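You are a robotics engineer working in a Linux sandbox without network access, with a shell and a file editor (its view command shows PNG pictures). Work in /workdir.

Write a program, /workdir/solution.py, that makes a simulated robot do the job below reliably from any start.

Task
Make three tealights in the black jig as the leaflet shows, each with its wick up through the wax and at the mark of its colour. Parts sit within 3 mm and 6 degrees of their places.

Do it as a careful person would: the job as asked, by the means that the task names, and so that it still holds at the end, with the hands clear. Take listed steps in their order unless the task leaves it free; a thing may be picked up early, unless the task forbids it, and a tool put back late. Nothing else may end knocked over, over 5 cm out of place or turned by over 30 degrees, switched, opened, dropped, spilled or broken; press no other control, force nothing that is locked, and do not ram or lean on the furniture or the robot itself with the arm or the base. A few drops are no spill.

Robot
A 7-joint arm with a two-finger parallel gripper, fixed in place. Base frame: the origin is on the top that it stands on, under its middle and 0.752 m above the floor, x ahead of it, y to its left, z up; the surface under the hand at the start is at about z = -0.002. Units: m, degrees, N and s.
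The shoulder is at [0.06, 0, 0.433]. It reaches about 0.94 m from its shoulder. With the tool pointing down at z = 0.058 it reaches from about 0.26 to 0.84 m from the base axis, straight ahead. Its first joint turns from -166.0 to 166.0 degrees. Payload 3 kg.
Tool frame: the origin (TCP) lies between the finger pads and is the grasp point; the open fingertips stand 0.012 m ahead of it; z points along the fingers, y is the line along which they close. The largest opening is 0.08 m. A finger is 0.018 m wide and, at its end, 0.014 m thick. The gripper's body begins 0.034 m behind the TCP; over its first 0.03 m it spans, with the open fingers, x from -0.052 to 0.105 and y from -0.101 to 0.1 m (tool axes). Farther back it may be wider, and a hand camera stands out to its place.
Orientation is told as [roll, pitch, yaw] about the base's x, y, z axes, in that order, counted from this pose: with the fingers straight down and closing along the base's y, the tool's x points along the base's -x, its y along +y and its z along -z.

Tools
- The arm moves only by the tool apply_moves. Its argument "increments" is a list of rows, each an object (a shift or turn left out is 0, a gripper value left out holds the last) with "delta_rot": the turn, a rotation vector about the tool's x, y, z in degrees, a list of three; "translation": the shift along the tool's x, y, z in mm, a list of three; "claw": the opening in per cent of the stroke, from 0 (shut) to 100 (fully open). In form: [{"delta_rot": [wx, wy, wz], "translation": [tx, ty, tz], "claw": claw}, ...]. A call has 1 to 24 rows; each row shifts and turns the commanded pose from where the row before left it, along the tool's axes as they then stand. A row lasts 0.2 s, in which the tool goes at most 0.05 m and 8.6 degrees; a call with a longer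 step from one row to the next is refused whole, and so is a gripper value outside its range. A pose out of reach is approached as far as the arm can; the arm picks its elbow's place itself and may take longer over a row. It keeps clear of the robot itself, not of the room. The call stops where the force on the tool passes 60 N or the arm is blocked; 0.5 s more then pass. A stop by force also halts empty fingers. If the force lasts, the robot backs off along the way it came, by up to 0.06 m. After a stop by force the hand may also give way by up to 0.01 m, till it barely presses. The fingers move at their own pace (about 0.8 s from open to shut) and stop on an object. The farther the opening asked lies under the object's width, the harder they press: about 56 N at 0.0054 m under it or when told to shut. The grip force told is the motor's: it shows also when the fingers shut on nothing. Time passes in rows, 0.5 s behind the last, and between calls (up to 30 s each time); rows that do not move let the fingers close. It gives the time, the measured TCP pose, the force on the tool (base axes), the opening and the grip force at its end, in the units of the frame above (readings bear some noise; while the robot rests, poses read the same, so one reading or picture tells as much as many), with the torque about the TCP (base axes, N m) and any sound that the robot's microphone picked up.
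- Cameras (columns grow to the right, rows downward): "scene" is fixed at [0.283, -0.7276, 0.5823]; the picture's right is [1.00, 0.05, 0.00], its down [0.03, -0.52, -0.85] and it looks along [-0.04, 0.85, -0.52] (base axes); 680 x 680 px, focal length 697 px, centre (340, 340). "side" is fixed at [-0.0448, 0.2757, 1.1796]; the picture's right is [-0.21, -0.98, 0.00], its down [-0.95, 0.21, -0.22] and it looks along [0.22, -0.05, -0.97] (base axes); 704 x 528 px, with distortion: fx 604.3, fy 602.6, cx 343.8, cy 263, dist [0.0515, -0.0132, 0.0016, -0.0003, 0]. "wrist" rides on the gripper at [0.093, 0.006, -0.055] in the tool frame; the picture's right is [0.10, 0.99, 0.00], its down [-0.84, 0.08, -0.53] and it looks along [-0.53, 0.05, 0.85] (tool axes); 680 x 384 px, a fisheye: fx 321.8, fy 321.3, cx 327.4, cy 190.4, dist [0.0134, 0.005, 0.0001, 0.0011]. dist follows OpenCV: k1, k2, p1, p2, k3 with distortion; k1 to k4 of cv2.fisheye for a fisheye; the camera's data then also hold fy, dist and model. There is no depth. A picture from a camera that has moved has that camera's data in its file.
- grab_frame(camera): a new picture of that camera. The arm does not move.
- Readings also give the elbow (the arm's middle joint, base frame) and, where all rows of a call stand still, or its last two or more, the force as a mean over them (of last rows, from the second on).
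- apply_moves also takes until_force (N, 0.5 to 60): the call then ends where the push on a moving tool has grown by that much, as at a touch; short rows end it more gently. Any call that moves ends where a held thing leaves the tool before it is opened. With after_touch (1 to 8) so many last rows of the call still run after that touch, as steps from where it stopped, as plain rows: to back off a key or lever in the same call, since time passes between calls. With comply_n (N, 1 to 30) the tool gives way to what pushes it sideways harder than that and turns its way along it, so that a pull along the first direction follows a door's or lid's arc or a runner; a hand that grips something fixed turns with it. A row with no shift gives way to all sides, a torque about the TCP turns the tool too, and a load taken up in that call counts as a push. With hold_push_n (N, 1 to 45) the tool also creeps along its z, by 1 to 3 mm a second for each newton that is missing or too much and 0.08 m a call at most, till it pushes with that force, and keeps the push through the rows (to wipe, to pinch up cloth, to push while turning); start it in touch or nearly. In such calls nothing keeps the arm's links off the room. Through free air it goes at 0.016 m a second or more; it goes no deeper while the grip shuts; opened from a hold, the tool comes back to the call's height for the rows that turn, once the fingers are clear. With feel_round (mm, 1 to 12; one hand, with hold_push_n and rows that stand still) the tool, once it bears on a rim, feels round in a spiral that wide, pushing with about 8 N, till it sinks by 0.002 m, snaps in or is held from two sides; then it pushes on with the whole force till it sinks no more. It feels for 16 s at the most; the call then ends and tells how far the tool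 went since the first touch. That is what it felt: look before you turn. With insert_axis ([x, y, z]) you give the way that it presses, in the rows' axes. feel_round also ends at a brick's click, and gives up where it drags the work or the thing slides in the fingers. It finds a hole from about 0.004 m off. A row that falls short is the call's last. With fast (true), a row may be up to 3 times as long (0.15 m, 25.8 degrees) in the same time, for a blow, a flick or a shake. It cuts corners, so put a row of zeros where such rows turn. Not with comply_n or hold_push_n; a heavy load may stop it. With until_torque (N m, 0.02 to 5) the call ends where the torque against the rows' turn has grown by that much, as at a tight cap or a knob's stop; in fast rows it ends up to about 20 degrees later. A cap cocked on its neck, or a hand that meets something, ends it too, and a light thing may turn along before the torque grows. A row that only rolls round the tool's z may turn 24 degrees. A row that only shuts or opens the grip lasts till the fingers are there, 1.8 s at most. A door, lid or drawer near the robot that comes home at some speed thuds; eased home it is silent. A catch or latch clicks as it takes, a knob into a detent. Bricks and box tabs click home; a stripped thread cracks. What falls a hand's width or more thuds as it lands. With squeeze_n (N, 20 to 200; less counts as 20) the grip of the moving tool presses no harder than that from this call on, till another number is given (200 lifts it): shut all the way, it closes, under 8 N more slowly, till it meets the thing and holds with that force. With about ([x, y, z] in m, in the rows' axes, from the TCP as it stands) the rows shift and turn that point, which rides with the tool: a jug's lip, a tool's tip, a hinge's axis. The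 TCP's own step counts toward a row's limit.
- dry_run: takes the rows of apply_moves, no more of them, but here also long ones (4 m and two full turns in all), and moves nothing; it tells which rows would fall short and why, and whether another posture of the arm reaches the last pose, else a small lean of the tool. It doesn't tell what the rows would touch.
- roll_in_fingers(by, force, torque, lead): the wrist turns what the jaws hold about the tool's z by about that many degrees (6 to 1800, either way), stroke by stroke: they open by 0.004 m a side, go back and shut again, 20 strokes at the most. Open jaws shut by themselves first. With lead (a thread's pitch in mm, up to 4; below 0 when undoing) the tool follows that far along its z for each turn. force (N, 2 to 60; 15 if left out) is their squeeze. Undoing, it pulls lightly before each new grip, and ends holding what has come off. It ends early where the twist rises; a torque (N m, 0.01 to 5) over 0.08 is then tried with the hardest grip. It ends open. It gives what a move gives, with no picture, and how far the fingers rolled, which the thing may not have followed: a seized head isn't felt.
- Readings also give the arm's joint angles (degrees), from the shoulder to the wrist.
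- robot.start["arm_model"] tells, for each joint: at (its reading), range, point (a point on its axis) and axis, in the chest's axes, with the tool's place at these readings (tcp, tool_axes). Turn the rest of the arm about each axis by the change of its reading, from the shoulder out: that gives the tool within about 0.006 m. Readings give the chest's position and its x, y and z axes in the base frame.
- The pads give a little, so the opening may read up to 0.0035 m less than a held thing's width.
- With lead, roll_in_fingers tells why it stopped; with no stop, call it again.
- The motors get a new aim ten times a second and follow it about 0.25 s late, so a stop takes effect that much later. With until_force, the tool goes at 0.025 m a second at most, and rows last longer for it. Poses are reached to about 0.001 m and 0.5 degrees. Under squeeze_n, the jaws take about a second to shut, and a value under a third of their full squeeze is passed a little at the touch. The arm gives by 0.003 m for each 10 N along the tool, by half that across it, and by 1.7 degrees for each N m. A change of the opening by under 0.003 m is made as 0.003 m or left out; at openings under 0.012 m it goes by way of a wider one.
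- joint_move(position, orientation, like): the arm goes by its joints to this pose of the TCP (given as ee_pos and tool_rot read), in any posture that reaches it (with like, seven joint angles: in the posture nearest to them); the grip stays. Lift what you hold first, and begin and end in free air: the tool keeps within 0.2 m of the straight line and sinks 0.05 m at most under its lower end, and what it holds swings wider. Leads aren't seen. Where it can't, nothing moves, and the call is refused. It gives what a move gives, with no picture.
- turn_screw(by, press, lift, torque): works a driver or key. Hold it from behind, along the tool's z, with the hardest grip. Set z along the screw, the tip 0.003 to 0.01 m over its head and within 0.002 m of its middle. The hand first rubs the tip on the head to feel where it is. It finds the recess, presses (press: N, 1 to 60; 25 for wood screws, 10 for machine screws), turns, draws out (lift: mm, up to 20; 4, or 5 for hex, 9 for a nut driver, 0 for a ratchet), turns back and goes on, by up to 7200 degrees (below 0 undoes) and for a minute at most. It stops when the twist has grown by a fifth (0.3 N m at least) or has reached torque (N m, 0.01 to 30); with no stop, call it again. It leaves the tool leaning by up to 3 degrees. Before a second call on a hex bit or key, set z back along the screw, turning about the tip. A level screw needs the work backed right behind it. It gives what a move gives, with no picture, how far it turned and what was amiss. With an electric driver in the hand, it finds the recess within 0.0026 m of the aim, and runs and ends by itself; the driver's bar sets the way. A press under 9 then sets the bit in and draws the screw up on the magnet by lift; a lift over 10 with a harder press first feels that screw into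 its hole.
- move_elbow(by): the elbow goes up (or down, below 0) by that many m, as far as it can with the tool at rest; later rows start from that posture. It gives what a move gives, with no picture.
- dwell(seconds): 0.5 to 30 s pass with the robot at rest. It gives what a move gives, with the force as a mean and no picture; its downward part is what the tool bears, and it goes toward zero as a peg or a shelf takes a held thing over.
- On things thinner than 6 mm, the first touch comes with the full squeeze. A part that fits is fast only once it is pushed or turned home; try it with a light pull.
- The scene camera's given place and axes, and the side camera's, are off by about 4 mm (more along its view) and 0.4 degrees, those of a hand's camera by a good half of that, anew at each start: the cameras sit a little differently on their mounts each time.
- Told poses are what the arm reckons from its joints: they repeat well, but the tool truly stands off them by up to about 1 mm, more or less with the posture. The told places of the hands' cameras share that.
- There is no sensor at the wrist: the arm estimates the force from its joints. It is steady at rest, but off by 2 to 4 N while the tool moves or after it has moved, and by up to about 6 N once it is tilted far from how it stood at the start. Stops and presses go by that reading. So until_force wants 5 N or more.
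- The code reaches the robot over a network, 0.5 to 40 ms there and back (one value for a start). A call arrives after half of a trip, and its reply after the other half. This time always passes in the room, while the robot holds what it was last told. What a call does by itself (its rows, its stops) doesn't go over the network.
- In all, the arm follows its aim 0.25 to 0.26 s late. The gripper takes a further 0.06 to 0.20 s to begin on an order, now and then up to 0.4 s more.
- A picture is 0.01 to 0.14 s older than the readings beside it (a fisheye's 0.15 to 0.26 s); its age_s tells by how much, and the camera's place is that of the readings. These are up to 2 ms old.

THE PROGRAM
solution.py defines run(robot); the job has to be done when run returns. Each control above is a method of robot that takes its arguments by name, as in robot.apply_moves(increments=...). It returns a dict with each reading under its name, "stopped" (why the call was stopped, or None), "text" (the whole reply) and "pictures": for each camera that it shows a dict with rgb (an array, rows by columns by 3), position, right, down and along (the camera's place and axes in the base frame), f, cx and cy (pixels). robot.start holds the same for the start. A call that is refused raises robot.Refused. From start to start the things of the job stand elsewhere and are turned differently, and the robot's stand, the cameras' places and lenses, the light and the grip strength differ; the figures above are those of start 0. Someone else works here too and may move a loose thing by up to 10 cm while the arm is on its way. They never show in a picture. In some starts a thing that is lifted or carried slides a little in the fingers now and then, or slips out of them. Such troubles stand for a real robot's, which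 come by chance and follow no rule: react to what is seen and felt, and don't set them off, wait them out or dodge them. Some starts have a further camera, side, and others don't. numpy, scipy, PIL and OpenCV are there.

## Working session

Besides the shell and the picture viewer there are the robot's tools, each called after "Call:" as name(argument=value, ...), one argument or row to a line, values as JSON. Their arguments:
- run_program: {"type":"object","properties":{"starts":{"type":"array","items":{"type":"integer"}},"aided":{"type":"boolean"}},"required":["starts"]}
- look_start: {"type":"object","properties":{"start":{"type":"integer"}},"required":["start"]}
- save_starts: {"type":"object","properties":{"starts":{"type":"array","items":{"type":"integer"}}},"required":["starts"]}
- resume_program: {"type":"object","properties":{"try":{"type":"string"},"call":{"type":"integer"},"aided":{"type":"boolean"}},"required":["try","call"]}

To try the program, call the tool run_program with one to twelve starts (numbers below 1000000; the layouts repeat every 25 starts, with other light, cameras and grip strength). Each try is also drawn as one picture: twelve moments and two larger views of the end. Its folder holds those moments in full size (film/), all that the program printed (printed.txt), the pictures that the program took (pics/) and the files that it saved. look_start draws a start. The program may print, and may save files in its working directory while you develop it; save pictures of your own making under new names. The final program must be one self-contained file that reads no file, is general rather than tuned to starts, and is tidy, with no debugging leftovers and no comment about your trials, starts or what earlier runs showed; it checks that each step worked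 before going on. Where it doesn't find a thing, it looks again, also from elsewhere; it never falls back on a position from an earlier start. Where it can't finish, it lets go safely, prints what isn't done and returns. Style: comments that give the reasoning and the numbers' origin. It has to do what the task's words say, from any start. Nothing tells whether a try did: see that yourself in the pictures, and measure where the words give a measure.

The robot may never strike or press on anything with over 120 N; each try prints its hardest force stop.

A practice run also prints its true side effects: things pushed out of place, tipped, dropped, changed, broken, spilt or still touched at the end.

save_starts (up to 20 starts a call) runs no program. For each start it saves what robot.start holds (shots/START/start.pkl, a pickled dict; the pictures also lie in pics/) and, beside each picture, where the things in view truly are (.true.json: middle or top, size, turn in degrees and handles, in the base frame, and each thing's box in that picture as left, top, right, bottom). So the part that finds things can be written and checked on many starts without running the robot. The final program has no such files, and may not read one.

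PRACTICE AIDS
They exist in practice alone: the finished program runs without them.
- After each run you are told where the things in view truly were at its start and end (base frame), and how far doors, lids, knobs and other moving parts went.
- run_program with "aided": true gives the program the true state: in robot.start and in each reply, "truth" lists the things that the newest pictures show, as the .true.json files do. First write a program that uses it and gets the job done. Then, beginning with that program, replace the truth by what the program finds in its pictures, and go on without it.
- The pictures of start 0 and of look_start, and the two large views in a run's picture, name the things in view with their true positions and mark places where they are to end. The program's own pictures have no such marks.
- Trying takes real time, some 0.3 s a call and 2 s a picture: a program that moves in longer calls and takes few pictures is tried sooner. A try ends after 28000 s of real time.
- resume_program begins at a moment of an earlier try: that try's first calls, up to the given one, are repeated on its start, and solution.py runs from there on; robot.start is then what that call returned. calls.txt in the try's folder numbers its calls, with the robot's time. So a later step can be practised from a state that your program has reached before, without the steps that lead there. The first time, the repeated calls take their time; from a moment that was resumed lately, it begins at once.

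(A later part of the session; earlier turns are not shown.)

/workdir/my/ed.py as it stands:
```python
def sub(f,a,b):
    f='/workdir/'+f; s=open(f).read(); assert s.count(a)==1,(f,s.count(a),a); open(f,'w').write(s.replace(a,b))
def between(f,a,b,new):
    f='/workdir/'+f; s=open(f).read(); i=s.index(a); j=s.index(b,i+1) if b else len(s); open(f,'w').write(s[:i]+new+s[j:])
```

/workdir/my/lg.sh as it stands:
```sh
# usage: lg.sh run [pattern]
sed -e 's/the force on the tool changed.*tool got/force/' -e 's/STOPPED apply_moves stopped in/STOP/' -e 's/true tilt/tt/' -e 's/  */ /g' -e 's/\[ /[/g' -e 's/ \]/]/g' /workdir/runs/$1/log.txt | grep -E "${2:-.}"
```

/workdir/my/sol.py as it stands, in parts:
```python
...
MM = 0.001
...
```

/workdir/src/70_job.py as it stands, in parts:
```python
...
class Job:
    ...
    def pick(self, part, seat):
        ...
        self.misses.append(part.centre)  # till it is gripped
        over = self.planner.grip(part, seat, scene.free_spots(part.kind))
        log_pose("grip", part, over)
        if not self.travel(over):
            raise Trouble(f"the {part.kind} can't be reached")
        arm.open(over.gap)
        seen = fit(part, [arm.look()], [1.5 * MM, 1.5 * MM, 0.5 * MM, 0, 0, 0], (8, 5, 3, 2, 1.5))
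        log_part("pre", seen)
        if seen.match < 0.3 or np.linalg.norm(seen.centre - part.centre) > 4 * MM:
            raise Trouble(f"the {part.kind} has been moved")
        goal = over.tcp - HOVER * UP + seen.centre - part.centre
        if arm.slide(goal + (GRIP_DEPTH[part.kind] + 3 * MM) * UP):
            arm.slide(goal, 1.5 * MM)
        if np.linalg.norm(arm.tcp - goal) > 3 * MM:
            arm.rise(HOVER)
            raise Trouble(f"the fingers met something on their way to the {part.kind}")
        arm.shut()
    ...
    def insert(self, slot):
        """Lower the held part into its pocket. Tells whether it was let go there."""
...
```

Call:
run_program(
  starts=[224,300,301,302,303,304,305,306,307,308,309,310],
)

```text
start 224: the program ran to its end; ended at 677 s after 500 calls; force stops 0; side effects: none; picture: runs/033_start224/film.png
truly, at the start (base frame, m): wicking jig middle [0.328, 0.423, 0.011], turned -20.0 degrees; steel candle cup middle [0.22, 0.595, 0.01], turned -131.0 degrees; waxed wick middle [0.297, 0.601, 0.029], turned 77.0 degrees; red wax blank middle [0.424, 0.181, 0.02], turned 104.0 degrees; steel candle cup middle [0.341, 0.064, 0.021], turned -49.0 degrees; waxed wick middle [0.445, 0.634, 0.029], turned 107.0 degrees; yellow wax blank middle [0.514, 0.595, 0.02], turned 13.0 degrees; steel candle cup middle [0.401, 0.635, 0.021], turned 167.0 degrees; waxed wick middle [0.524, 0.54, 0.029], turned 89.0 degrees; green wax blank middle [0.198, 0.237, 0.02], turned 150.0 degrees; tealight leaflet middle [0.576, 0.071, 0.13], turned -98.0 degrees; wax blank board middle [0.308, 0.105, 0.003], turned -99.0 degrees; yellow t-shirt middle [0.637, 0.411, 0.043], its own corners (two of the hem,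 then the upper outer ends) [[0.546, 0.465, -0.001], [0.574, 0.443, -0.001], [0.536, 0.384, 0.028], [0.539, 0.397, 0.002]], the middle of its top edge [0.693, 0.383, 0.076], 12% lying open
truly, at the end (base frame, m): wicking jig middle [0.377, 0.367, 0.011], turned -19.0 degrees; steel candle cup middle [0.313, 0.398, 0.025], turned -11.0 degrees; waxed wick middle [0.38, 0.374, 0.035], turned 67.0 degrees; red wax blank middle [0.313, 0.398, 0.026], turned -121.0 degrees; steel candle cup middle [0.447, 0.35, 0.025], turned -58.0 degrees; waxed wick middle [0.447, 0.35, 0.035], turned -63.0 degrees; yellow wax blank middle [0.38, 0.374, 0.026], turned -77.0 degrees; steel candle cup middle [0.38, 0.374, 0.025], turned 47.0 degrees; waxed wick middle [0.312, 0.398, 0.035], turned -151.0 degrees; green wax blank middle [0.447, 0.35, 0.026], turned -52.0 degrees; wax blank board middle [0.308, 0.105, 0.003], turned -99.0 degrees; tealight leaflet middle [0.576, 0.071, 0.13], turned -98.0 degrees
All three tealights are made.

start 300: the program ran to its end; ended at 700 s after 512 calls; force stops 0; side effects: none; picture: runs/033_start300/film.png
truly, at the start (base frame, m): wicking jig middle [0.264, 0.207, 0.011], turned 163.0 degrees; steel candle cup middle [0.251, 0.623, 0.021], turned 148.0 degrees; waxed wick middle [0.133, 0.401, 0.019], turned 68.0 degrees; red wax blank middle [0.391, 0.435, 0.019], turned -86.0 degrees; steel candle cup middle [0.437, -0.058, 0.021], turned -163.0 degrees; waxed wick middle [0.296, 0.585, 0.029], turned 73.0 degrees; yellow wax blank middle [0.225, -0.101, 0.019], turned -10.0 degrees; steel candle cup middle [0.323, -0.194, 0.021], turned 44.0 degrees; waxed wick middle [0.382, 0.487, 0.029], turned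 -120.0 degrees; green wax blank middle [0.391, 0.652, 0.019], turned -132.0 degrees; cup and wick board middle [0.314, 0.537, 0.003], turned -86.0 degrees; yellow t-shirt middle [0.57, 0.302, 0.043], its own corners (two of the hem, then the upper outer ends) [[0.472, 0.341, -0.001], [0.503, 0.324, -0.001], [0.474, 0.26, 0.028], [0.475, 0.274, 0.001]], the middle of its top edge [0.629, 0.282, 0.076], 12% lying open; mould half middle [0.601, 0.663, 0.05], turned 106.0 degrees
truly, at the end (base frame, m): wicking jig middle [0.325, 0.28, 0.011], turned 162.0 degrees; steel candle cup middle [0.252, 0.295, 0.026], turned -136.0 degrees; waxed wick middle [0.394, 0.249, 0.037], turned -103.0 degrees; red wax blank middle [0.394, 0.25, 0.027], turned -150.0 degrees; steel candle cup middle [0.394, 0.249, 0.026], turned 133.0 degrees; waxed wick middle [0.252, 0.295, 0.037], turned -89.0 degrees; yellow wax blank middle [0.323, 0.272, 0.027], turned 78.0 degrees; steel candle cup middle [0.323, 0.272, 0.026], turned -140.0 degrees; waxed wick middle [0.323, 0.273, 0.037], turned 83.0 degrees; green wax blank middle [0.252, 0.295, 0.027], turned 2.0 degrees; yellow t-shirt middle [0.57, 0.302, 0.043], its own corners (two of the hem, then the upper outer ends) [[0.472, 0.341, -0.001], [0.503, 0.324, -0.001], [0.474, 0.26, 0.028], [0.475, 0.274, 0.001]], the middle of its top edge [0.629, 0.282, 0.076], 12% lying open; cup and wick board middle [0.314, 0.537, 0.003], turned -86.0 degrees
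All three tealights are made.

start 301: the program ran to its end; ended at 572 s after 426 calls; force stops 0; side effects: none; picture: runs/033_start301/film.png
truly, at the start (base frame, m): wicking jig middle [0.43, 0.297, 0.012], turned -30.0 degrees; steel candle cup middle [0.541, 0.449, 0.023], turned -154.0 degrees; waxed wick middle [0.506, 0.487, 0.02], turned -46.0 degrees; red wax blank middle [0.774, 0.362, 0.021], turned 104.0 degrees; steel candle cup middle [0.687, 0.558, 0.023], turned 7.0 degrees; waxed wick middle [0.687, 0.383, 0.031], turned 76.0 degrees; yellow wax blank middle [0.294, 0.065, 0.021], turned -1.0 degrees; steel candle cup middle [0.349, 0.127, 0.023], turned 86.0 degrees; waxed wick middle [0.658, 0.317, 0.031], turned -24.0 degrees; green wax blank middle [0.252, -0.061, 0.021], turned -91.0 degrees; yellow t-shirt middle [0.738, 0.114, 0.045], its own corners (two of the hem, then the upper outer ends) [[0.689, 0.208, 0.001], [0.702, 0.175, 0.001], [0.638, 0.145, 0.03], [0.648, 0.154, 0.004]], the middle of its top edge [0.77, 0.061, 0.078], 12% lying open; tealight leaflet middle [0.484, -0.196, 0.132], turned -129.0 degrees; wax blank board middle [0.326, 0.022, 0.005], turned -129.0 degrees
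truly, at the end (base frame, m): wicking jig middle [0.43, 0.297, 0.012], turned -30.0 degrees; steel candle cup middle [0.434, 0.304, 0.027], turned -146.0 degrees; waxed wick middle [0.495, 0.269, 0.036], turned -45.0 degrees; red wax blank middle [0.374, 0.338, 0.027], turned 13.0 degrees; steel candle cup middle [0.494, 0.269, 0.027], turned -177.0 degrees; waxed wick middle [0.375, 0.338, 0.036], turned 36.0 degrees; yellow wax blank middle [0.434, 0.304, 0.027], turned 30.0 degrees; steel candle cup middle [0.374, 0.338, 0.027], turned 161.0 degrees; waxed wick middle [0.434, 0.303, 0.036], turned 65.0 degrees; green wax blank middle [0.494, 0.269, 0.027], turned -46.0 degrees; mould half middle [0.193, 0.412, 0.05], turned 105.0 degrees; wax blank board middle [0.326, 0.022, 0.005], turned -129.0 degrees
Pocket 1: the wax slipped out of the fingers.
All three tealights are made.

start 302: the program ran to its end; ended at 558 s after 410 calls; force stops 0; side effects: none; picture: runs/033_start302/film.png
truly, at the start (base frame, m): wicking jig middle [0.199, 0.465, 0.009], turned 34.0 degrees; steel candle cup middle [0.324, 0.21, 0.018], turned 26.0 degrees; waxed wick middle [0.109, 0.65, 0.026], turned -88.0 degrees; red wax blank middle [0.241, 0.683, 0.017], turned -45.0 degrees; steel candle cup middle [0.13, 0.817, 0.018], turned -86.0 degrees; waxed wick middle [0.243, 0.807, 0.026], turned -69.0 degrees; yellow wax blank middle [0.319, 0.293, 0.012], turned -3.0 degrees; steel candle cup middle [0.319, 0.581, 0.008], turned 96.0 degrees; waxed wick middle [0.304, 0.698, 0.026], turned 73.0 degrees; green wax blank middle [0.148, 0.269, 0.012], turned 94.0 degrees; tealight leaflet middle [0.551, 0.098, 0.129], turned -88.0 degrees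; yellow t-shirt middle [0.536, 0.499, 0.042], its own corners (two of the hem, then the upper outer ends) [[0.437, 0.537, -0.002], [0.469, 0.52, -0.002], [0.441, 0.455, 0.027], [0.442, 0.469, 0.001]], the middle of its top edge [0.595, 0.48, 0.075], 12% lying open; wax blank board middle [0.298, 0.147, 0.002], turned -88.0 degrees
truly, at the end (base frame, m): wicking jig middle [0.199, 0.465, 0.009], turned 34.0 degrees; steel candle cup middle [0.14, 0.435, 0.022], turned 87.0 degrees; waxed wick middle [0.14, 0.434, 0.031], turned -104.0 degrees; red wax blank middle [0.14, 0.434, 0.023], turned -47.0 degrees; steel candle cup middle [0.25, 0.508, 0.022], turned 80.0 degrees; waxed wick middle [0.195, 0.471, 0.031], turned 145.0 degrees; yellow wax blank middle [0.194, 0.471, 0.023], turned 23.0 degrees; steel candle cup middle [0.195, 0.471, 0.022], turned 80.0 degrees; waxed wick middle [0.25, 0.508, 0.031], turned -17.0 degrees; green wax blank middle [0.25, 0.508, 0.023], turned 138.0 degrees; wax blank board middle [0.298, 0.147, 0.002], turned -88.0 degrees
All three tealights are made.

start 303: the program ran to its end; ended at 580 s after 408 calls; force stops 0; side effects: none; picture: runs/033_start303/film.png
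truly, at the start (base frame, m): wicking jig middle [0.493, 0.163, 0.01], turned 174.0 degrees; steel candle cup middle [0.309, -0.138, 0.02], turned 7.0 degrees; waxed wick middle [0.586, 0.453, 0.028], turned 113.0 degrees; red wax blank middle [0.621, 0.339, 0.019], turned -137.0 degrees; steel candle cup middle [0.28, -0.014, 0.02], turned -170.0 degrees; waxed wick middle [0.742, 0.287, 0.028], turned 116.0 degrees; yellow wax blank middle [0.68, 0.25, 0.019], turned -108.0 degrees; steel candle cup middle [0.319, -0.07, 0.02], turned 5.0 degrees; waxed wick middle [0.734, 0.245, 0.028], turned -121.0 degrees; green wax blank middle [0.69, 0.503, 0.019], turned 97.0 degrees; cup and wick board middle [0.72, 0.377, 0.003], turned -142.0 degrees; yellow t-shirt middle [0.781, 0.02, 0.043], its own corners (two of the hem, then the upper outer ends) [[0.733, 0.114, -0.001], [0.745, 0.081, -0.001], [0.681, 0.051, 0.028], [0.691, 0.061, 0.001]], the middle of its top edge [0.812, -0.034, 0.076], 12% lying open; wax blank board middle [0.301, -0.091, 0.003], turned -136.0 degrees
truly, at the end (base frame, m): wicking jig middle [0.493, 0.163, 0.01], turned 174.0 degrees; steel candle cup middle [0.492, 0.156, 0.023], turned -60.0 degrees; waxed wick middle [0.425, 0.162, 0.032], turned -19.0 degrees; red wax blank middle [0.559, 0.149, 0.024], turned -167.0 degrees; steel candle cup middle [0.559, 0.149, 0.023], turned 160.0 degrees; waxed wick middle [0.559, 0.148, 0.032], turned -54.0 degrees; yellow wax blank middle [0.492, 0.155, 0.024], turned -152.0 degrees; steel candle cup middle [0.426, 0.163, 0.023], turned -129.0 degrees; waxed wick middle [0.492, 0.156, 0.032], turned 178.0 degrees; green wax blank middle [0.426, 0.163, 0.024], turned -99.0 degrees; wax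 blank board middle [0.301, -0.091, 0.003], turned -136.0 degrees
All three tealights are made.

start 304: the program ran to its end; ended at 624 s after 433 calls; force stops 0; side effects: none; picture: runs/033_start304/film.png
truly, at the start (base frame, m): wicking jig middle [0.267, -0.217, 0.009], turned -85.0 degrees; steel candle cup middle [-0.058, -0.302, 0.019], turned 20.0 degrees; waxed wick middle [0.331, 0.094, 0.027], turned -56.0 degrees; red wax blank middle [0.41, -0.071, 0.018], turned 128.0 degrees; steel candle cup middle [0.469, -0.13, 0.019], turned -99.0 degrees; waxed wick middle [0.405, 0.032, 0.027], turned -174.0 degrees; yellow wax blank middle [0.082, -0.289, 0.018], turned -18.0 degrees; steel candle cup middle [0.121, -0.353, 0.019], turned 106.0 degrees; waxed wick middle [0.405, -0.119, 0.027], turned -170.0 degrees; green wax blank middle [0.437, 0.123, 0.018], turned -174.0 degrees; yellow t-shirt middle [0.44, -0.353, 0.042], its own corners (two of the hem, then the upper outer ends) [[0.405, -0.253, -0.002], [0.413, -0.288, -0.002], [0.345, -0.309, 0.027], [0.356, -0.301, 0.0]], the middle of its top edge [0.464, -0.41, 0.075], 12% lying open
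truly, at the end (base frame, m): wicking jig middle [0.267, -0.217, 0.009], turned -84.0 degrees; steel candle cup middle [0.268, -0.148, 0.023], turned 160.0 degrees; waxed wick middle [0.274, -0.216, 0.032], turned -71.0 degrees; red wax blank middle [0.268, -0.148, 0.023], turned 157.0 degrees; steel candle cup middle [0.281, -0.284, 0.023], turned -170.0 degrees; waxed wick middle [0.268, -0.149, 0.032], turned -160.0 degrees; yellow wax blank middle [0.275, -0.216, 0.023], turned 58.0 degrees; steel candle cup middle [0.275, -0.216, 0.023], turned -104.0 degrees; waxed wick middle [0.281, -0.283, 0.032], turned 144.0 degrees; green wax blank middle [0.281, -0.284, 0.023], turned 119.0 degrees; yellow t-shirt middle [0.44, -0.353, 0.042], its own corners (two of the hem, then the upper outer ends) [[0.405, -0.253, -0.002], [0.413, -0.288, -0.002], [0.345, -0.309, 0.027], [0.356, -0.301, 0.0]], the middle of its top edge [0.464, -0.41, 0.075], 12% lying open
All three tealights are made.

start 305: the program ran to its end; ended at 600 s after 422 calls; force stops 0; side effects: none; picture: runs/033_start305/film.png
truly, at the start (base frame, m): wicking jig middle [0.325, 0.226, 0.01], turned 154.0 degrees; steel candle cup middle [0.106, 0.547, 0.009], turned -35.0 degrees; waxed wick middle [0.159, 0.479, 0.028], turned 35.0 degrees; red wax blank middle [0.226, 0.054, 0.019], turned -116.0 degrees; steel candle cup middle [0.388, 0.635, 0.02], turned -93.0 degrees; waxed wick middle [0.319, 0.535, 0.028], turned -82.0 degrees; yellow wax blank middle [0.27, -0.08, 0.019], turned 48.0 degrees; steel candle cup middle [0.403, 0.008, 0.02], turned -66.0 degrees; waxed wick middle [0.391, 0.475, 0.028], turned -127.0 degrees; green wax blank middle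 [0.249, 0.67, 0.019], turned -141.0 degrees; yellow t-shirt middle [0.558, 0.357, 0.043], its own corners (two of the hem, then the upper outer ends) [[0.457, 0.39, -0.001], [0.49, 0.375, -0.001], [0.465, 0.309, 0.028], [0.465, 0.322, 0.002]], the middle of its top edge [0.618, 0.34, 0.076], 12% lying open; cup and wick board middle [0.273, 0.577, 0.003], turned -90.0 degrees
truly, at the end (base frame, m): wicking jig middle [0.325, 0.226, 0.01], turned 154.0 degrees; steel candle cup middle [0.382, 0.19, 0.023], turned 178.0 degrees; waxed wick middle [0.263, 0.248, 0.032], turned 156.0 degrees; red wax blank middle [0.381, 0.191, 0.024], turned 177.0 degrees; steel candle cup middle [0.322, 0.219, 0.023], turned 161.0 degrees; waxed wick middle [0.381, 0.191, 0.032], turned 127.0 degrees; yellow wax blank middle [0.321, 0.219, 0.024], turned 109.0 degrees; steel candle cup middle [0.262, 0.248, 0.023], turned 128.0 degrees; waxed wick middle [0.321, 0.218, 0.032], turned -6.0 degrees; green wax blank middle [0.263, 0.249, 0.024], turned 53.0 degrees; yellow t-shirt middle [0.558, 0.357, 0.043], its own corners (two of the hem, then the upper outer ends) [[0.457, 0.39, -0.001], [0.49, 0.375, -0.001], [0.465, 0.309, 0.028], [0.465, 0.322, 0.002]], the middle of its top edge [0.618, 0.34, 0.076], 12% lying open; tealight leaflet middle [0.585, 0.001, 0.13], turned -85.0 degrees; wax blank board middle [0.287, -0.015, 0.003], turned -85.0 degrees
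All three tealights are made.

start 306: the program ran to its end; ended at 561 s after 402 calls; force stops 0; side effects: none; picture: runs/033_start306/film.png
truly, at the start (base frame, m): wicking jig middle [0.291, 0.459, 0.007], turned -26.0 degrees; steel candle cup middle [0.21, 0.781, 0.018], turned 21.0 degrees; waxed wick middle [0.189, 0.677, 0.025], turned 41.0 degrees; red wax blank middle [0.279, 0.301, 0.016], turned -78.0 degrees; steel candle cup middle [0.32, 0.627, 0.018], turned 132.0 degrees; waxed wick middle [0.29, 0.742, 0.025], turned 131.0 degrees; yellow wax blank middle [0.367, 0.111, 0.016], turned -95.0 degrees; steel candle cup middle [0.455, 0.593, 0.014], turned 157.0 degrees; waxed wick middle [0.381, 0.64, 0.025], turned 16.0 degrees; green wax blank middle [0.213, 0.143, 0.016], turned 47.0 degrees; mould half middle [0.029, 0.695, 0.044], turned -102.0 degrees; cup and wick board middle [0.323, 0.74, 0.001], turned -91.0 degrees; wax blank board middle [0.291, 0.193, 0.001], turned -101.0 degrees
truly, at the end (base frame, m): wicking jig middle [0.291, 0.459, 0.007], turned -26.0 degrees; steel candle cup middle [0.294, 0.465, 0.021], turned -167.0 degrees; waxed wick middle [0.294, 0.465, 0.03], turned 72.0 degrees; red wax blank middle [0.235, 0.494, 0.022], turned 42.0 degrees; steel candle cup middle [0.235, 0.494, 0.021], turned -138.0 degrees; waxed wick middle [0.235, 0.494, 0.03], turned 9.0 degrees; yellow wax blank middle [0.294, 0.465, 0.022], turned -49.0 degrees; steel candle cup middle [0.354, 0.436, 0.021], turned 80.0 degrees; waxed wick middle [0.354, 0.437, 0.03], turned -159.0 degrees; green wax blank middle [0.354, 0.437, 0.022], turned 46.0 degrees; wax blank board middle [0.291, 0.193, 0.001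], turned -101.0 degrees
All three tealights are made.

start 307: the program ran to its end; ended at 579 s after 418 calls; force stops 0; side effects: none; picture: runs/033_start307/film.png
truly, at the start (base frame, m): wicking jig middle [0.303, 0.385, 0.003], turned -168.0 degrees; steel candle cup middle [0.195, 0.683, 0.014], turned -3.0 degrees; waxed wick middle [0.253, 0.625, 0.021], turned 94.0 degrees; red wax blank middle [0.237, 0.082, 0.012], turned 7.0 degrees; steel candle cup middle [0.413, 0.019, 0.014], turned -48.0 degrees; waxed wick middle [0.373, 0.756, 0.021], turned -1.0 degrees; yellow wax blank middle [0.312, 0.74, 0.012], turned -136.0 degrees; steel candle cup middle [0.445, 0.599, 0.014], turned -124.0 degrees; waxed wick middle [0.39, 0.648, 0.021], turned 75.0 degrees; green wax blank middle [0.235, 0.147, 0.012], turned 106.0 degrees; yellow t-shirt middle [0.591, 0.388, 0.037], its own corners (two of the hem, then the upper outer ends) [[0.498, 0.439, -0.007], [0.527, 0.418, -0.007], [0.49, 0.357, 0.022], [0.493, 0.371, -0.005]], the middle of its top edge [0.647, 0.36, 0.07], 12% lying open; cup and wick board middle [0.313, 0.652, -0.003], turned -97.0 degrees; wax blank board middle [0.299, 0.061, -0.003], turned -93.0 degrees
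truly, at the end (base frame, m): wicking jig middle [0.303, 0.385, 0.003], turned -168.0 degrees; steel candle cup middle [0.24, 0.363, 0.017], turned 71.0 degrees; waxed wick middle [0.305, 0.377, 0.025], turned -40.0 degrees; red wax blank middle [0.369, 0.392, 0.017], turned -23.0 degrees; steel candle cup middle [0.369, 0.391, 0.017], turned -93.0 degrees; waxed wick middle [0.24, 0.363, 0.025], turned 167.0 degrees; yellow wax blank middle [0.305, 0.378, 0.017], turned -135.0 degrees; steel candle cup middle [0.305, 0.378, 0.017], turned -19.0 degrees; waxed wick middle [0.369, 0.391, 0.025], turned -90.0 degrees; green wax blank middle [0.24, 0.363, 0.017], turned 130.0 degrees; wax blank board middle [0.299, 0.061, -0.003], turned -93.0 degrees
All three tealights are made.

start 308: the program ran to its end; ended at 579 s after 409 calls; force stops 0; side effects: none; picture: runs/033_start308/film.png
truly, at the start (base frame, m): wicking jig middle [0.363, -0.002, 0.004], turned -56.0 degrees; steel candle cup middle [0.582, 0.332, 0.015], turned 42.0 degrees; waxed wick middle [0.455, 0.249, 0.023], turned -110.0 degrees; red wax blank middle [0.274, -0.119, 0.013], turned -70.0 degrees; steel candle cup middle [0.728, 0.235, 0.015], turned -31.0 degrees; waxed wick middle [0.551, 0.253, 0.023], turned -154.0 degrees; yellow wax blank middle [0.566, 0.169, 0.013], turned -104.0 degrees; steel candle cup middle [0.267, -0.193, 0.015], turned -129.0 degrees; waxed wick middle [0.572, 0.209, 0.023], turned -39.0 degrees; green wax blank middle [0.183, -0.223, 0.013], turned 56.0 degrees; yellow t-shirt middle [0.64, -0.143, 0.037], its own corners (two of the hem, then the upper outer ends) [[0.589, -0.05, -0.007], [0.602, -0.083, -0.007], [0.539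, -0.114, 0.022], [0.549, -0.104, -0.005]], the middle of its top edge [0.672, -0.196, 0.07], 12% lying open; cup and wick board middle [0.561, 0.218, -0.003], turned -131.0 degrees; wax blank board middle [0.231, -0.234, -0.003], turned -133.0 degrees; mould half middle [0.837, 0.132, 0.045], turned -59.0 degrees
truly, at the end (base frame, m): wicking jig middle [0.363, -0.002, 0.004], turned -56.0 degrees; steel candle cup middle [0.369, 0.003, 0.019], turned 102.0 degrees; waxed wick middle [0.329, 0.062, 0.029], turned -77.0 degrees; red wax blank middle [0.329, 0.062, 0.02], turned 20.0 degrees; steel candle cup middle [0.41, -0.058, 0.019], turned -133.0 degrees; waxed wick middle [0.41, -0.057, 0.029], turned 174.0 degrees; yellow wax blank middle [0.369, 0.003, 0.02], turned -103.0 degrees; steel candle cup middle [0.329, 0.063, 0.019], turned -16.0 degrees; waxed wick middle [0.369, 0.003, 0.029], turned -53.0 degrees; green wax blank middle [0.41, -0.058, 0.02], turned 71.0 degrees; yellow t-shirt middle [0.64, -0.143, 0.037], its own corners (two of the hem, then the upper outer ends) [[0.589, -0.05, -0.007], [0.602, -0.083, -0.007], [0.539, -0.114, 0.022], [0.549, -0.104, -0.005]], the middle of its top edge [0.672, -0.196, 0.07], 12% lying open; cup and wick board middle [0.561, 0.218, -0.003], turned -131.0 degrees
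All three tealights are made.

start 309: the program ran to its end; ended at 570 s after 407 calls; force stops 0; side effects: none; picture: runs/033_start309/film.png
truly, at the start (base frame, m): wicking jig middle [0.44, 0.138, 0.009], turned 62.0 degrees; steel candle cup middle [0.609, 0.27, 0.019], turned 45.0 degrees; waxed wick middle [0.583, 0.34, 0.017], turned 112.0 degrees; red wax blank middle [0.201, -0.193, 0.017], turned -5.0 degrees; steel candle cup middle [0.312, 0.022, 0.019], turned 93.0 degrees; waxed wick middle [0.686, 0.24, 0.027], turned 138.0 degrees; yellow wax blank middle [0.81, 0.266, 0.017], turned 178.0 degrees; steel candle cup middle [0.357, -0.063, 0.019], turned 86.0 degrees; waxed wick middle [0.738, 0.076, 0.027], turned -76.0 degrees; green wax blank middle [0.612, 0.178, 0.017], turned 0.0 degrees; yellow t-shirt middle [0.728, -0.106, 0.041], its own corners (two of the hem, then the upper outer ends) [[0.696, -0.005, -0.003], [0.703, -0.04, -0.003], [0.634, -0.059, 0.026], [0.646, -0.051, -0.001]], the middle of its top edge [0.749, -0.165, 0.074], 12% lying open; wax blank board middle [0.29, -0.119, 0.001], turned -143.0 degrees; tealight leaflet middle [0.43, -0.355, 0.128], turned -137.0 degrees; cup and wick board middle [0.718, 0.23, 0.001], turned -143.0 degrees
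truly, at the end (base frame, m): wicking jig middle [0.44, 0.138, 0.009], turned 62.0 degrees; steel candle cup middle [0.433, 0.142, 0.024], turned 129.0 degrees; waxed wick middle [0.433, 0.142, 0.034], turned 128.0 degrees; red wax blank middle [0.399, 0.078, 0.025], turned 69.0 degrees; steel candle cup middle [0.467, 0.207, 0.024], turned 177.0 degrees; waxed wick middle [0.399, 0.077, 0.034], turned -150.0 degrees; yellow wax blank middle [0.433, 0.142, 0.025], turned 148.0 degrees; steel candle cup middle [0.398, 0.078, 0.024], turned -123.0 degrees; waxed wick middle [0.466, 0.207, 0.034], turned 75.0 degrees; green wax blank middle [0.467, 0.207, 0.025], turned 0.0 degrees; mould half middle [0.274, 0.341, 0.044], turned 24.0 degrees; wax blank board middle [0.29, -0.119, 0.001], turned -143.0 degrees
All three tealights are made.

start 310: the program ran to its end; ended at 644 s after 459 calls; force stops 0; side effects: none; picture: runs/033_start310/film.png
truly, at the start (base frame, m): wicking jig middle [0.332, 0.312, 0.01], turned -118.0 degrees; steel candle cup middle [0.198, 0.018, 0.02], turned 58.0 degrees; waxed wick middle [0.262, 0.497, 0.017], turned -125.0 degrees; red wax blank middle [0.249, 0.763, 0.018], turned 96.0 degrees; steel candle cup middle [0.31, 0.482, 0.017], turned -125.0 degrees; waxed wick middle [0.373, 0.592, 0.027], turned 28.0 degrees; yellow wax blank middle [0.374, 0.699, 0.018], turned -67.0 degrees; steel candle cup middle [0.33, 0.024, 0.02], turned 100.0 degrees; waxed wick middle [0.424, 0.537, 0.027], turned -98.0 degrees; green wax blank middle [0.3, 0.161, 0.018], turned -22.0 degrees; cup and wick board middle [0.32, 0.624, 0.003], turned -114.0 degrees
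truly, at the end (base frame, m): wicking jig middle [0.332, 0.312, 0.01], turned -118.0 degrees; steel candle cup middle [0.307, 0.248, 0.024], turned 145.0 degrees; waxed wick middle [0.307, 0.249, 0.033], turned -155.0 degrees; red wax blank middle [0.37, 0.369, 0.024], turned -114.0 degrees; steel candle cup middle [0.37, 0.369, 0.024], turned -158.0 degrees; waxed wick middle [0.37, 0.369, 0.033], turned -56.0 degrees; yellow wax blank middle [0.339, 0.308, 0.024], turned 83.0 degrees; steel candle cup middle [0.339, 0.309, 0.024], turned 73.0 degrees; waxed wick middle [0.339, 0.308, 0.033], turned 113.0 degrees; green wax blank middle [0.307, 0.248, 0.024], turned -113.0 degrees; wax blank board middle [0.276, 0.057, 0.003], turned -98.0 degrees; yellow t-shirt middle [0.574, 0.365, 0.043], its own corners (two of the hem, then the upper outer ends) [[0.482, 0.419, -0.001], [0.511, 0.397, -0.001], [0.473, 0.338, 0.028], [0.476, 0.351, 0.001]], the middle of its top edge [0.63, 0.337, 0.076], 12% lying open
Pocket 1: the cup has been moved.
Pocket 2: the cup can't be reached.
Pocket 2: the cup can't be reached.
All three tealights are made.
```

```bash
cd /workdir && sh my/lg.sh 033_start310 'TROUBLE|REFUSED|grip |STOP|SOUND' | cut -c1-260 | head -40; echo; sh my/lg.sh 033_start301 | grep -v '\] b' | grep -B14 -A14 TROUBLE | cut -c1-170
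```

```text
[92 p41] grip cup [330.2 23.9 18.7] tilt 0.0 m0.54 ev64 
[92 p41] grip pose [330.9 23.9 78.] [0. 7.5 0.] [3. 24. 2. 167. 1. -4. 4.] cost 0.15
[98 p42] TROUBLE the cup has been moved
[107 p45] grip cup [310.4 481.7 17.3] tilt 30.0 m0.70 ev79 
[107 p45] grip pose [307.7 475.8 76.] [65.4 -15. 0.] [61. 40. 2. 133. 1. -7. -4.] cost 0.20
[140 p55] grip cup [197.8 17.6 19.6] tilt 0.3 m0.63 ev71 
[140 p55] grip pose [199.2 17.6 79.7] [175.5 -15.2 0.2] [-33. 28. 9. 169. -103. 10. -96.] cost 2.25
[141 p55] REFUSED joint_move it found no way there; nothing moved {'position': [0.19916178596505354, 0.017560139293886494, 0.07973434828516562], 'orientation': [0.2155344909090596, -15.207885275193185, 175.4536878095013], 'like': [-32.93401440862118, 28.176165
[144 p55] REFUSED joint_move it found no way there; nothing moved {'position': [0.18257762491470142, 0.020997840030766435, 0.08405317935716505], 'orientation': [-0.8089341538515433, -18.944372850394934, 174.94859740240508], 'like': [6.407603784413391, 32.09553
[144 p55] TROUBLE the cup can't be reached
[151 p58] grip cup [198. 17.4 19.] tilt 0.0 m0.65 ev74 
[151 p58] grip pose [200.6 15.9 80.2] [-30. 37.5 0.] [-15. 24. 11. 170. 29. 23. -4.] cost 3.49
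[152 p58] REFUSED joint_move it found no way there; nothing moved {'position': [0.20060213722868778, 0.015865621194005645, 0.08022141762886194], 'orientation': [1.2257857742360393e-11, 37.49999999998317, -29.999999999992568], 'like': [-15.478088796833248, 23.8
[154 p58] REFUSED joint_move it found no way there; nothing moved {'position': [0.20060213722868778, 0.015865621194005645, 0.08022141762886194], 'orientation': [1.2257857742360393e-11, 37.49999999998317, -29.999999999992568], 'like': [-15.478088796833248, 23.8
[156 p58] REFUSED joint_move it found no way there; nothing moved {'position': [0.20060213722868778, 0.015865621194005645, 0.08022141762886194], 'orientation': [1.2257857742360393e-11, 37.49999999998317, -29.999999999992568], 'like': [-15.478088796833248, 23.8
[158 p58] REFUSED joint_move it found no way there; nothing moved {'position': [0.20060213722868778, 0.015865621194005645, 0.08022141762886194], 'orientation': [1.2257857742360393e-11, 37.49999999998317, -29.999999999992568], 'like': [-15.478088796833248, 23.8
[158 p58] TROUBLE the cup can't be reached
[166 p61] grip cup [329.9 24.1 18.8] tilt 1.0 m0.56 ev66 
[166 p61] grip pose [330.5 24. 78.1] [10. 7. 0.8] [4. 24. 1. 167. 0. -4. -5.] cost 0.20
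[202 p71] grip cup [197.7 17.2 18.7] tilt 0.5 m0.64 ev73 
[202 p71] grip pose [200.1 18. 79.8] [-163.2 -30.4 0.3] [-23. 25. 16. 170. -53. 23. -149.] cost 1.70
[219 p75] STOP row 5: force [1.7, -0.5, 2.6]
[236 p81] grip wick [372.5 592.5 27.3] tilt 0.5 m0.78 ev45 
[236 p81] grip pose [372.4 592.3 91.8] [115. -0.4 -0.4] [62. 51. 0. 95. 0. 34. -53.] cost 0.11
[267 p91] grip wick [423.5 537.2 28.1] tilt 0.4 m0.79 ev45 
[267 p91] grip pose [423.5 537.3 92.6] [131.2 0.4 0.] [56. 48. -0. 101. -0. 32. -75.] cost 0.09
[285 p95] STOP row 16: force [2.9, 0.3, 1.4]
[302 p101] grip wick [261.6 496.4 17.2] tilt 0.0 m0.70 ev38 
[302 p101] grip pose [261.6 496.4 81.7] [-30. 0. 0.] [68. 38. -0. 126. 0. 17. 98.] cost 0.09
[336 p111] grip red wax [248.1 762.1 18.4] tilt 0.0 m0.86 ev90 
[336 p111] grip pose [247.8 761.5 78.3] [-120. 7.5 -0.] [77. 71. -1. 60. -1. 42. -162.] cost 0.07
[369 p121] grip yellow wax [373.6 698.4 18.8] tilt 0.0 m0.86 ev90 
[369 p121] grip pose [373.6 698.4 77.5] [-165. 0. 0.] [66. 71. 0. 58. -0. 52. -129.] cost 0.11
[404 p131] grip green wax [299.6 161.2 18.7] tilt 0.6 m0.80 ev82 
[404 p131] grip pose [300. 161.6 78.5] [31.5 7. -0.3] [34. 24. -0. 165. 0. -2. 2.] cost 0.06

[270 p95] down 0.0 [0.9 0.5 0.4] False
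[280 p98] jig_in 3 [0. -0.4 0.] 0.91 True
[280 p98] jig_in 1 [1.1 -1.3 -0.4] 0.87 True
[280 p98] jig_in 1 [-0.7 0.8 -0.2] 0.92 True
[280 p98] jig_in 1 [-0.4 0.5 0.5] 0.87 True
[280 p98] check 2 off [0.3 -0. 0.1] cup [494. 268.5 26.6] tilt 0.1 m0.91 ev83 
[280 p98] check 2 off [0.6 -0.2 0.3] wick [494.6 268.3 35.8] tilt 1.4 m0.61 ev15 
[280 p98] == advance wax 0
[287 p101] update [774.1 362.4 20.6] 0.14 [99, 100, 101]
[287 p101] grip red wax [773.6 362.4 21.7] tilt 0.0 m0.85 ev87 
[287 p101] grip pose [772.5 361.7 82.6] [-150. 15. -0.] [26. 70. 1. 63. 0. 32. -184.] cost 0.19
[290 p102] pre red wax [774. 362. 21.8] tilt 0.0 m0.77 ev76 
[293 p102] gap 34.3 35.632641706577466 [-0.2 0.5 -0.2]
[294 p102] STOP row 6: the held thing left the tool; the commanded pose is now the measured one [1.1, 0.4, -1.4]
[294 p102] TROUBLE the wax slipped out of the fingers
[294 p102] == advance wax 0
[301 p105] update [772.5 362.2 19.8] 0.14 [103, 104, 105]
[301 p105] grip red wax [772.7 363.2 21.1] tilt 0.5 m0.86 ev92 
[301 p105] grip pose [771.3 362.7 81.9] [-162.8 15.4 -0.2] [29. 70. -2. 64. -1. 31. -168.] cost 0.22
[305 p106] pre red wax [772.7 362.2 21.2] tilt 0.5 m0.79 ev80 
[308 p106] gap 35.2 35.632641706577466 [-0.2 0.4 -1.]
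[310 p107] held moved [-0.1 0.3 0.] -0.8 red wax [773.3 362.1 66.5] tilt 0.6 m0.80 ev58 
[310 p107] insert pose [373.6 339.2 96.] [105. 16. 0.] [62. 31. -12. 134. -15. 25. -39.] cost 0.34
[313 p108] held moved [0.4 0.2 -0.2] -0.0 red wax [373. 337.5 81.3] tilt 0.3 m0.83 ev61 
[313 p108] jig_in 1 [0.7 0.7 0.] 0.85 True
[313 p108] sight cup [0.4 0.1 0.] 0.61
[315 p109] jig_in 1 [-0. 0.7 -0.6] 0.85 True
[315 p109] sight cup [-0.1 -0.1 0.] 0.6
[316 p109] down 44.0 [-0.4 0.3 0.5] True
```

```bash
cd /workdir && for d in runs/02[3-9]_* runs/03*; do b=$(basename $d); [ -f $d/log.txt ] && sh my/lg.sh $b '\] pre ' | sed "s/^/$b /"; done > /tmp/pre.txt; wc -l /tmp/pre.txt; sed -E 's/.* m([0-9.]+) ev.*/\1 &/' /tmp/pre.txt | sort -n | head -24 | cut -c1-130
```

```text
622 /tmp/pre.txt
0.00 024_start203 [99 p44] pre cup [308.6 -138. 19.4] tilt 0.6 m0.00 ev-39 
0.02 029_start220 [132 p52] pre cup [339.1 573.2 0.9] tilt 0.0 m0.02 ev-30 
0.02 031_start20 [355 p126] pre cup [102.5 418.1 2.1] tilt 0.5 m0.02 ev-35 ERR [77.5 -29.9 0.1] tt 0
0.04 024_start202 [369 p128] pre green wax [148.2 268.4 12.4] tilt 23.7 m0.04 ev-27 
0.11 029_start212 [404 p131] pre green wax [437.1 -53.1 19.9] tilt 0.0 m0.11 ev-20 
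0.13 025_start209 [327 p113] pre yellow wax [808. 266.8 16.4] tilt 0.0 m0.13 ev-18 
0.15 024_start202 [127 p53] pre cup [319.3 581.1 8.3] tilt 0.0 m0.15 ev45 
0.22 024_start108 [127 p53] pre cup [266.8 -192.4 14.6] tilt 0.0 m0.22 ev50 
0.22 031_start13 [201 p78] pre cup [288.1 191.5 4.8] tilt 0.6 m0.22 ev43 ERR [-0.9 -0.5 0.8] tt 0
0.28 033_start310 [98 p42] pre cup [330.5 24.3 18.9] tilt 0.0 m0.28 ev45 
0.30 024_start202 [139 p57] pre cup [318.3 580.2 7.5] tilt 1.3 m0.30 ev39 
0.32 033_start310 [171 p62] pre cup [330.3 24.2 18.9] tilt 1.0 m0.32 ev58 
0.35 032_start1 [152 p64] pre cup [541. 448.9 23.1] tilt 0.1 m0.35 ev70 ERR [0. -0.1 0.1] tt 0
0.35 033_start306 [154 p62] pre cup [455.4 592.9 15.5] tilt 28.0 m0.35 ev67 
0.36 025_start208 [130 p54] pre cup [267. -193. 14.5] tilt 1.2 m0.36 ev71 
0.38 031_start13 [488 p170] pre cup [461. 39.7 16.6] tilt 0.0 m0.38 ev18 ERR [2. 0.7 -3.4] tt 0
0.39 024_start201 [155 p62] pre cup [687.7 557.6 23.8] tilt 0.0 m0.39 ev74 
0.41 023_start117 [94 p43] pre cup [364.6 710. 18.2] tilt 0.5 m0.41 ev58 
0.41 031_start13 [212 p82] pre cup [631.7 384.5 4.] tilt 0.2 m0.41 ev57 ERR [-0.3 0.5 -0.] tt 0
0.42 023_start116 [354 p118] pre wick [226.8 -234. 41.3] tilt 0.0 m0.42 ev28 
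0.42 023_start116 [535 p172] pre wick [229.2 -236. 40.8] tilt 0.0 m0.42 ev30 
0.42 033_start302 [162 p63] pre cup [129.1 817.6 19.6] tilt 0.0 m0.42 ev33 
0.43 029_start217 [159 p63] pre cup [180.5 710.4 18.2] tilt 0.0 m0.43 ev28 
0.44 025_start209 [161 p63] pre cup [312.9 21.7 18.3] tilt 0.0 m0.44 ev58 
```

```bash
cd /workdir && sed -E 's/.* ev(-?[0-9]+).*/\1 &/' /tmp/pre.txt | sort -n | head -16 | cut -c1-130
```

```text
-39 024_start203 [99 p44] pre cup [308.6 -138. 19.4] tilt 0.6 m0.00 ev-39 
-35 031_start20 [355 p126] pre cup [102.5 418.1 2.1] tilt 0.5 m0.02 ev-35 ERR [77.5 -29.9 0.1] tt 0
-30 029_start220 [132 p52] pre cup [339.1 573.2 0.9] tilt 0.0 m0.02 ev-30 
-27 024_start202 [369 p128] pre green wax [148.2 268.4 12.4] tilt 23.7 m0.04 ev-27 
-20 029_start212 [404 p131] pre green wax [437.1 -53.1 19.9] tilt 0.0 m0.11 ev-20 
-18 025_start209 [327 p113] pre yellow wax [808. 266.8 16.4] tilt 0.0 m0.13 ev-18 
18 031_start13 [488 p170] pre cup [461. 39.7 16.6] tilt 0.0 m0.38 ev18 ERR [2. 0.7 -3.4] tt 0
28 023_start116 [354 p118] pre wick [226.8 -234. 41.3] tilt 0.0 m0.42 ev28 
28 023_start122 [260 p94] pre wick [208.8 458.1 18.1] tilt 0.9 m0.58 ev28 
28 024_start123 [341 p122] pre wick [265.6 -145.4 39.] tilt 0.0 m0.63 ev28 
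28 029_start217 [159 p63] pre cup [180.5 710.4 18.2] tilt 0.0 m0.43 ev28 
29 029_start218 [281 p101] pre wick [125.7 539.8 19.6] tilt 0.0 m0.58 ev29 
30 023_start116 [535 p172] pre wick [229.2 -236. 40.8] tilt 0.0 m0.42 ev30 
30 023_start116 [566 p181] pre wick [227.9 -235.7 39.5] tilt 0.0 m0.54 ev30 
30 024_start123 [312 p113] pre wick [319.7 172.5 27.1] tilt 0.0 m0.74 ev30 
30 029_start215 [290 p100] pre wick [174.1 562.3 12.1] tilt 98.7 m0.49 ev30 
```

```bash
cd /workdir && python3 - <<'E'
import sys; sys.path.insert(0,'my')
from ed import *
sub('src/70_job.py','if seen.match < 0.3 or np','if seen.evidence < 5 * MM or np')
E
for d in runs/02[3-59]_* runs/03[23]*; do b=$(basename $d); [ -f $d/log.txt ] && sh my/lg.sh $b '\] check ' | sed "s/^/$b /"; done > /tmp/chk.txt; wc -l /tmp/chk.txt; for k in cup wick wax; do grep " $k " /tmp/chk.txt | sed -E 's/.* m([0-9.]+) ev.*/\1 &/' | sort -n | head -9 | cut -c1-130; done
```

```text
1593 /tmp/chk.txt
0.06 032_start1 [238 p97] check 2 off [-0.4 0.5 -0.3] cup [493.2 270.3 25.] tilt 0.2 m0.06 ev-24 ERR [59.2 -33.7 -2.] tt 0
0.06 032_start16 [119 p51] check 0 off [-0.3 0.5 0.1] cup [224.5 -275.8 22.9] tilt 0.6 m0.06 ev-23 ERR [-51.5 -23.8 -48.1] tt 8
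0.07 032_start1 [124 p54] check 0 off [-0.5 0.1 -0.2] cup [372.8 338.9 25.5] tilt 0.3 m0.07 ev-23 ERR [-37.2 53.9 -43.5] tt 15
0.07 032_start20 [316 p124] check 2 off [0.2 0.5 -0.5] cup [363.1 360.3 15.2] tilt 0.5 m0.07 ev-21 ERR [65.1 4.3 -0.8] tt 0
0.09 032_start13 [250 p98] check 2 off [0.2 -0.1 -0.3] cup [458.2 184.9 18.6] tilt 0.5 m0.09 ev-21 ERR [-0.8 72.9 -1.4] tt 0
0.11 032_start13 [126 p55] check 0 off [-0.3 0.5 -0.3] cup [459. 39.8 19.3] tilt 0.8 m0.11 ev-19 ERR [-63. -82.2 -37.7] tt 8
0.28 032_start20 [129 p55] check 0 off [4.2 -3.4 -2.7] cup [237.4 350.4 13.1] tilt 0.7 m0.28 ev4 ERR [53.4 -41.6 -49.9] tt 14
0.30 032_start16 [241 p94] check 2 off [0.7 0.6 -5.6] cup [131.7 -176.3 17.6] tilt 22.8 m0.30 ev7 ERR [-46.3 49.7 -5.4] tt 0
0.41 025_start211 [318 p110] check 0 off [0.6 0.4 0.7] cup [429.2 29. 20.3] tilt 0.2 m0.41 ev18 
0.00 023_start116 [311 p105] check 2 off [-0.3 -0.2 0.4] wick [129.6 -177.5 31.8] tilt 0.3 m0.00 ev-9 
0.00 023_start116 [524 p168] check 2 off [-0.4 -0.1 0.3] wick [129. -177.6 31.6] tilt 0.2 m0.00 ev-9 
0.00 024_start123 [360 p127] check 1 off [-0.1 0.2 0.6] wick [216. -124.2 30.9] tilt 0.1 m0.00 ev-8 
0.00 024_start123 [388 p136] check 1 off [0.1 -0.3 -0.2] wick [216.8 -123.7 30.3] tilt 0.2 m0.00 ev-9 
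0.00 025_start211 [318 p110] check 0 off [-0. -0.1 -0.1] wick [428.6 28.5 28.1] tilt 0.0 m0.00 ev-5 
0.00 032_start1 [329 p130] check 1 off [0.1 -0. 0.] wick [433.9 303.4 34.7] tilt 0.0 m0.00 ev-10 ERR [59.9 -36.6 -1.3] tt 0
0.01 023_start116 [343 p114] check 2 off [0.1 -0.3 -0.2] wick [130.2 -177.8 31.] tilt 0.1 m0.01 ev-8 
0.01 023_start116 [373 p123] check 2 off [-0.6 0.2 0.6] wick [128.7 -177.2 31.8] tilt 0.3 m0.01 ev-8 
0.01 023_start116 [434 p141] check 2 off [-0.3 0.1 -0.2] wick [129.4 -177.4 31.2] tilt 0.2 m0.01 ev-9 
0.27 025_start211 [318 p110] check 0 off [0.7 0.6 12.5] red wax [429.3 29.2 33.1] tilt 2.2 m0.27 ev2 
0.47 032_start13 [474 p174] check 0 off [0.7 -0.5 3.3] wax [459.8 38. 23.6] tilt 2.5 m0.47 ev22 ERR [-62.2 -81. -35.4] tt 30
0.47 032_start13 [601 p217] check 2 off [0.7 -0.1 3.7] wax [458.9 184.5 23.7] tilt 3.7 m0.47 ev21 ERR [-0.1 72.5 2.7] tt 0
0.47 032_start20 [697 p268] check 1 off [0.1 -0. 3.6] wax [298.1 357. 20.8] tilt 0.7 m0.47 ev17 ERR [-13.9 0. -57.2] tt 1
0.48 029_start212 [382 p127] check 2 off [-0. -0.2 3.5] wax [323. 220.3 29.7] tilt 1.6 m0.48 ev23 
0.48 032_start1 [442 p173] check 0 off [-0.1 -0.4 3.] wax [373.5 338.5 29.5] tilt 2.4 m0.48 ev22 ERR [-88.5 -53.5 -30.5] tt 15
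0.48 032_start16 [512 p193] check 0 off [0.3 -0. 3.1] wax [224.9 -275.4 26.9] tilt 2.5 m0.48 ev21 ERR [67.9 50.6 -38.1] tt 0
0.49 032_start1 [562 p216] check 2 off [0.7 -0.6 3.4] wax [494. 268.7 30.2] tilt 3.8 m0.49 ev22 ERR [61. -35.3 3.2] tt 0
0.49 032_start16 [642 p236] check 2 off [0.2 -0.6 3.4] wax [136.6 -174.5 27.6] tilt 3.0 m0.49 ev23 ERR [-45.4 49.5 4.6] tt 0
```

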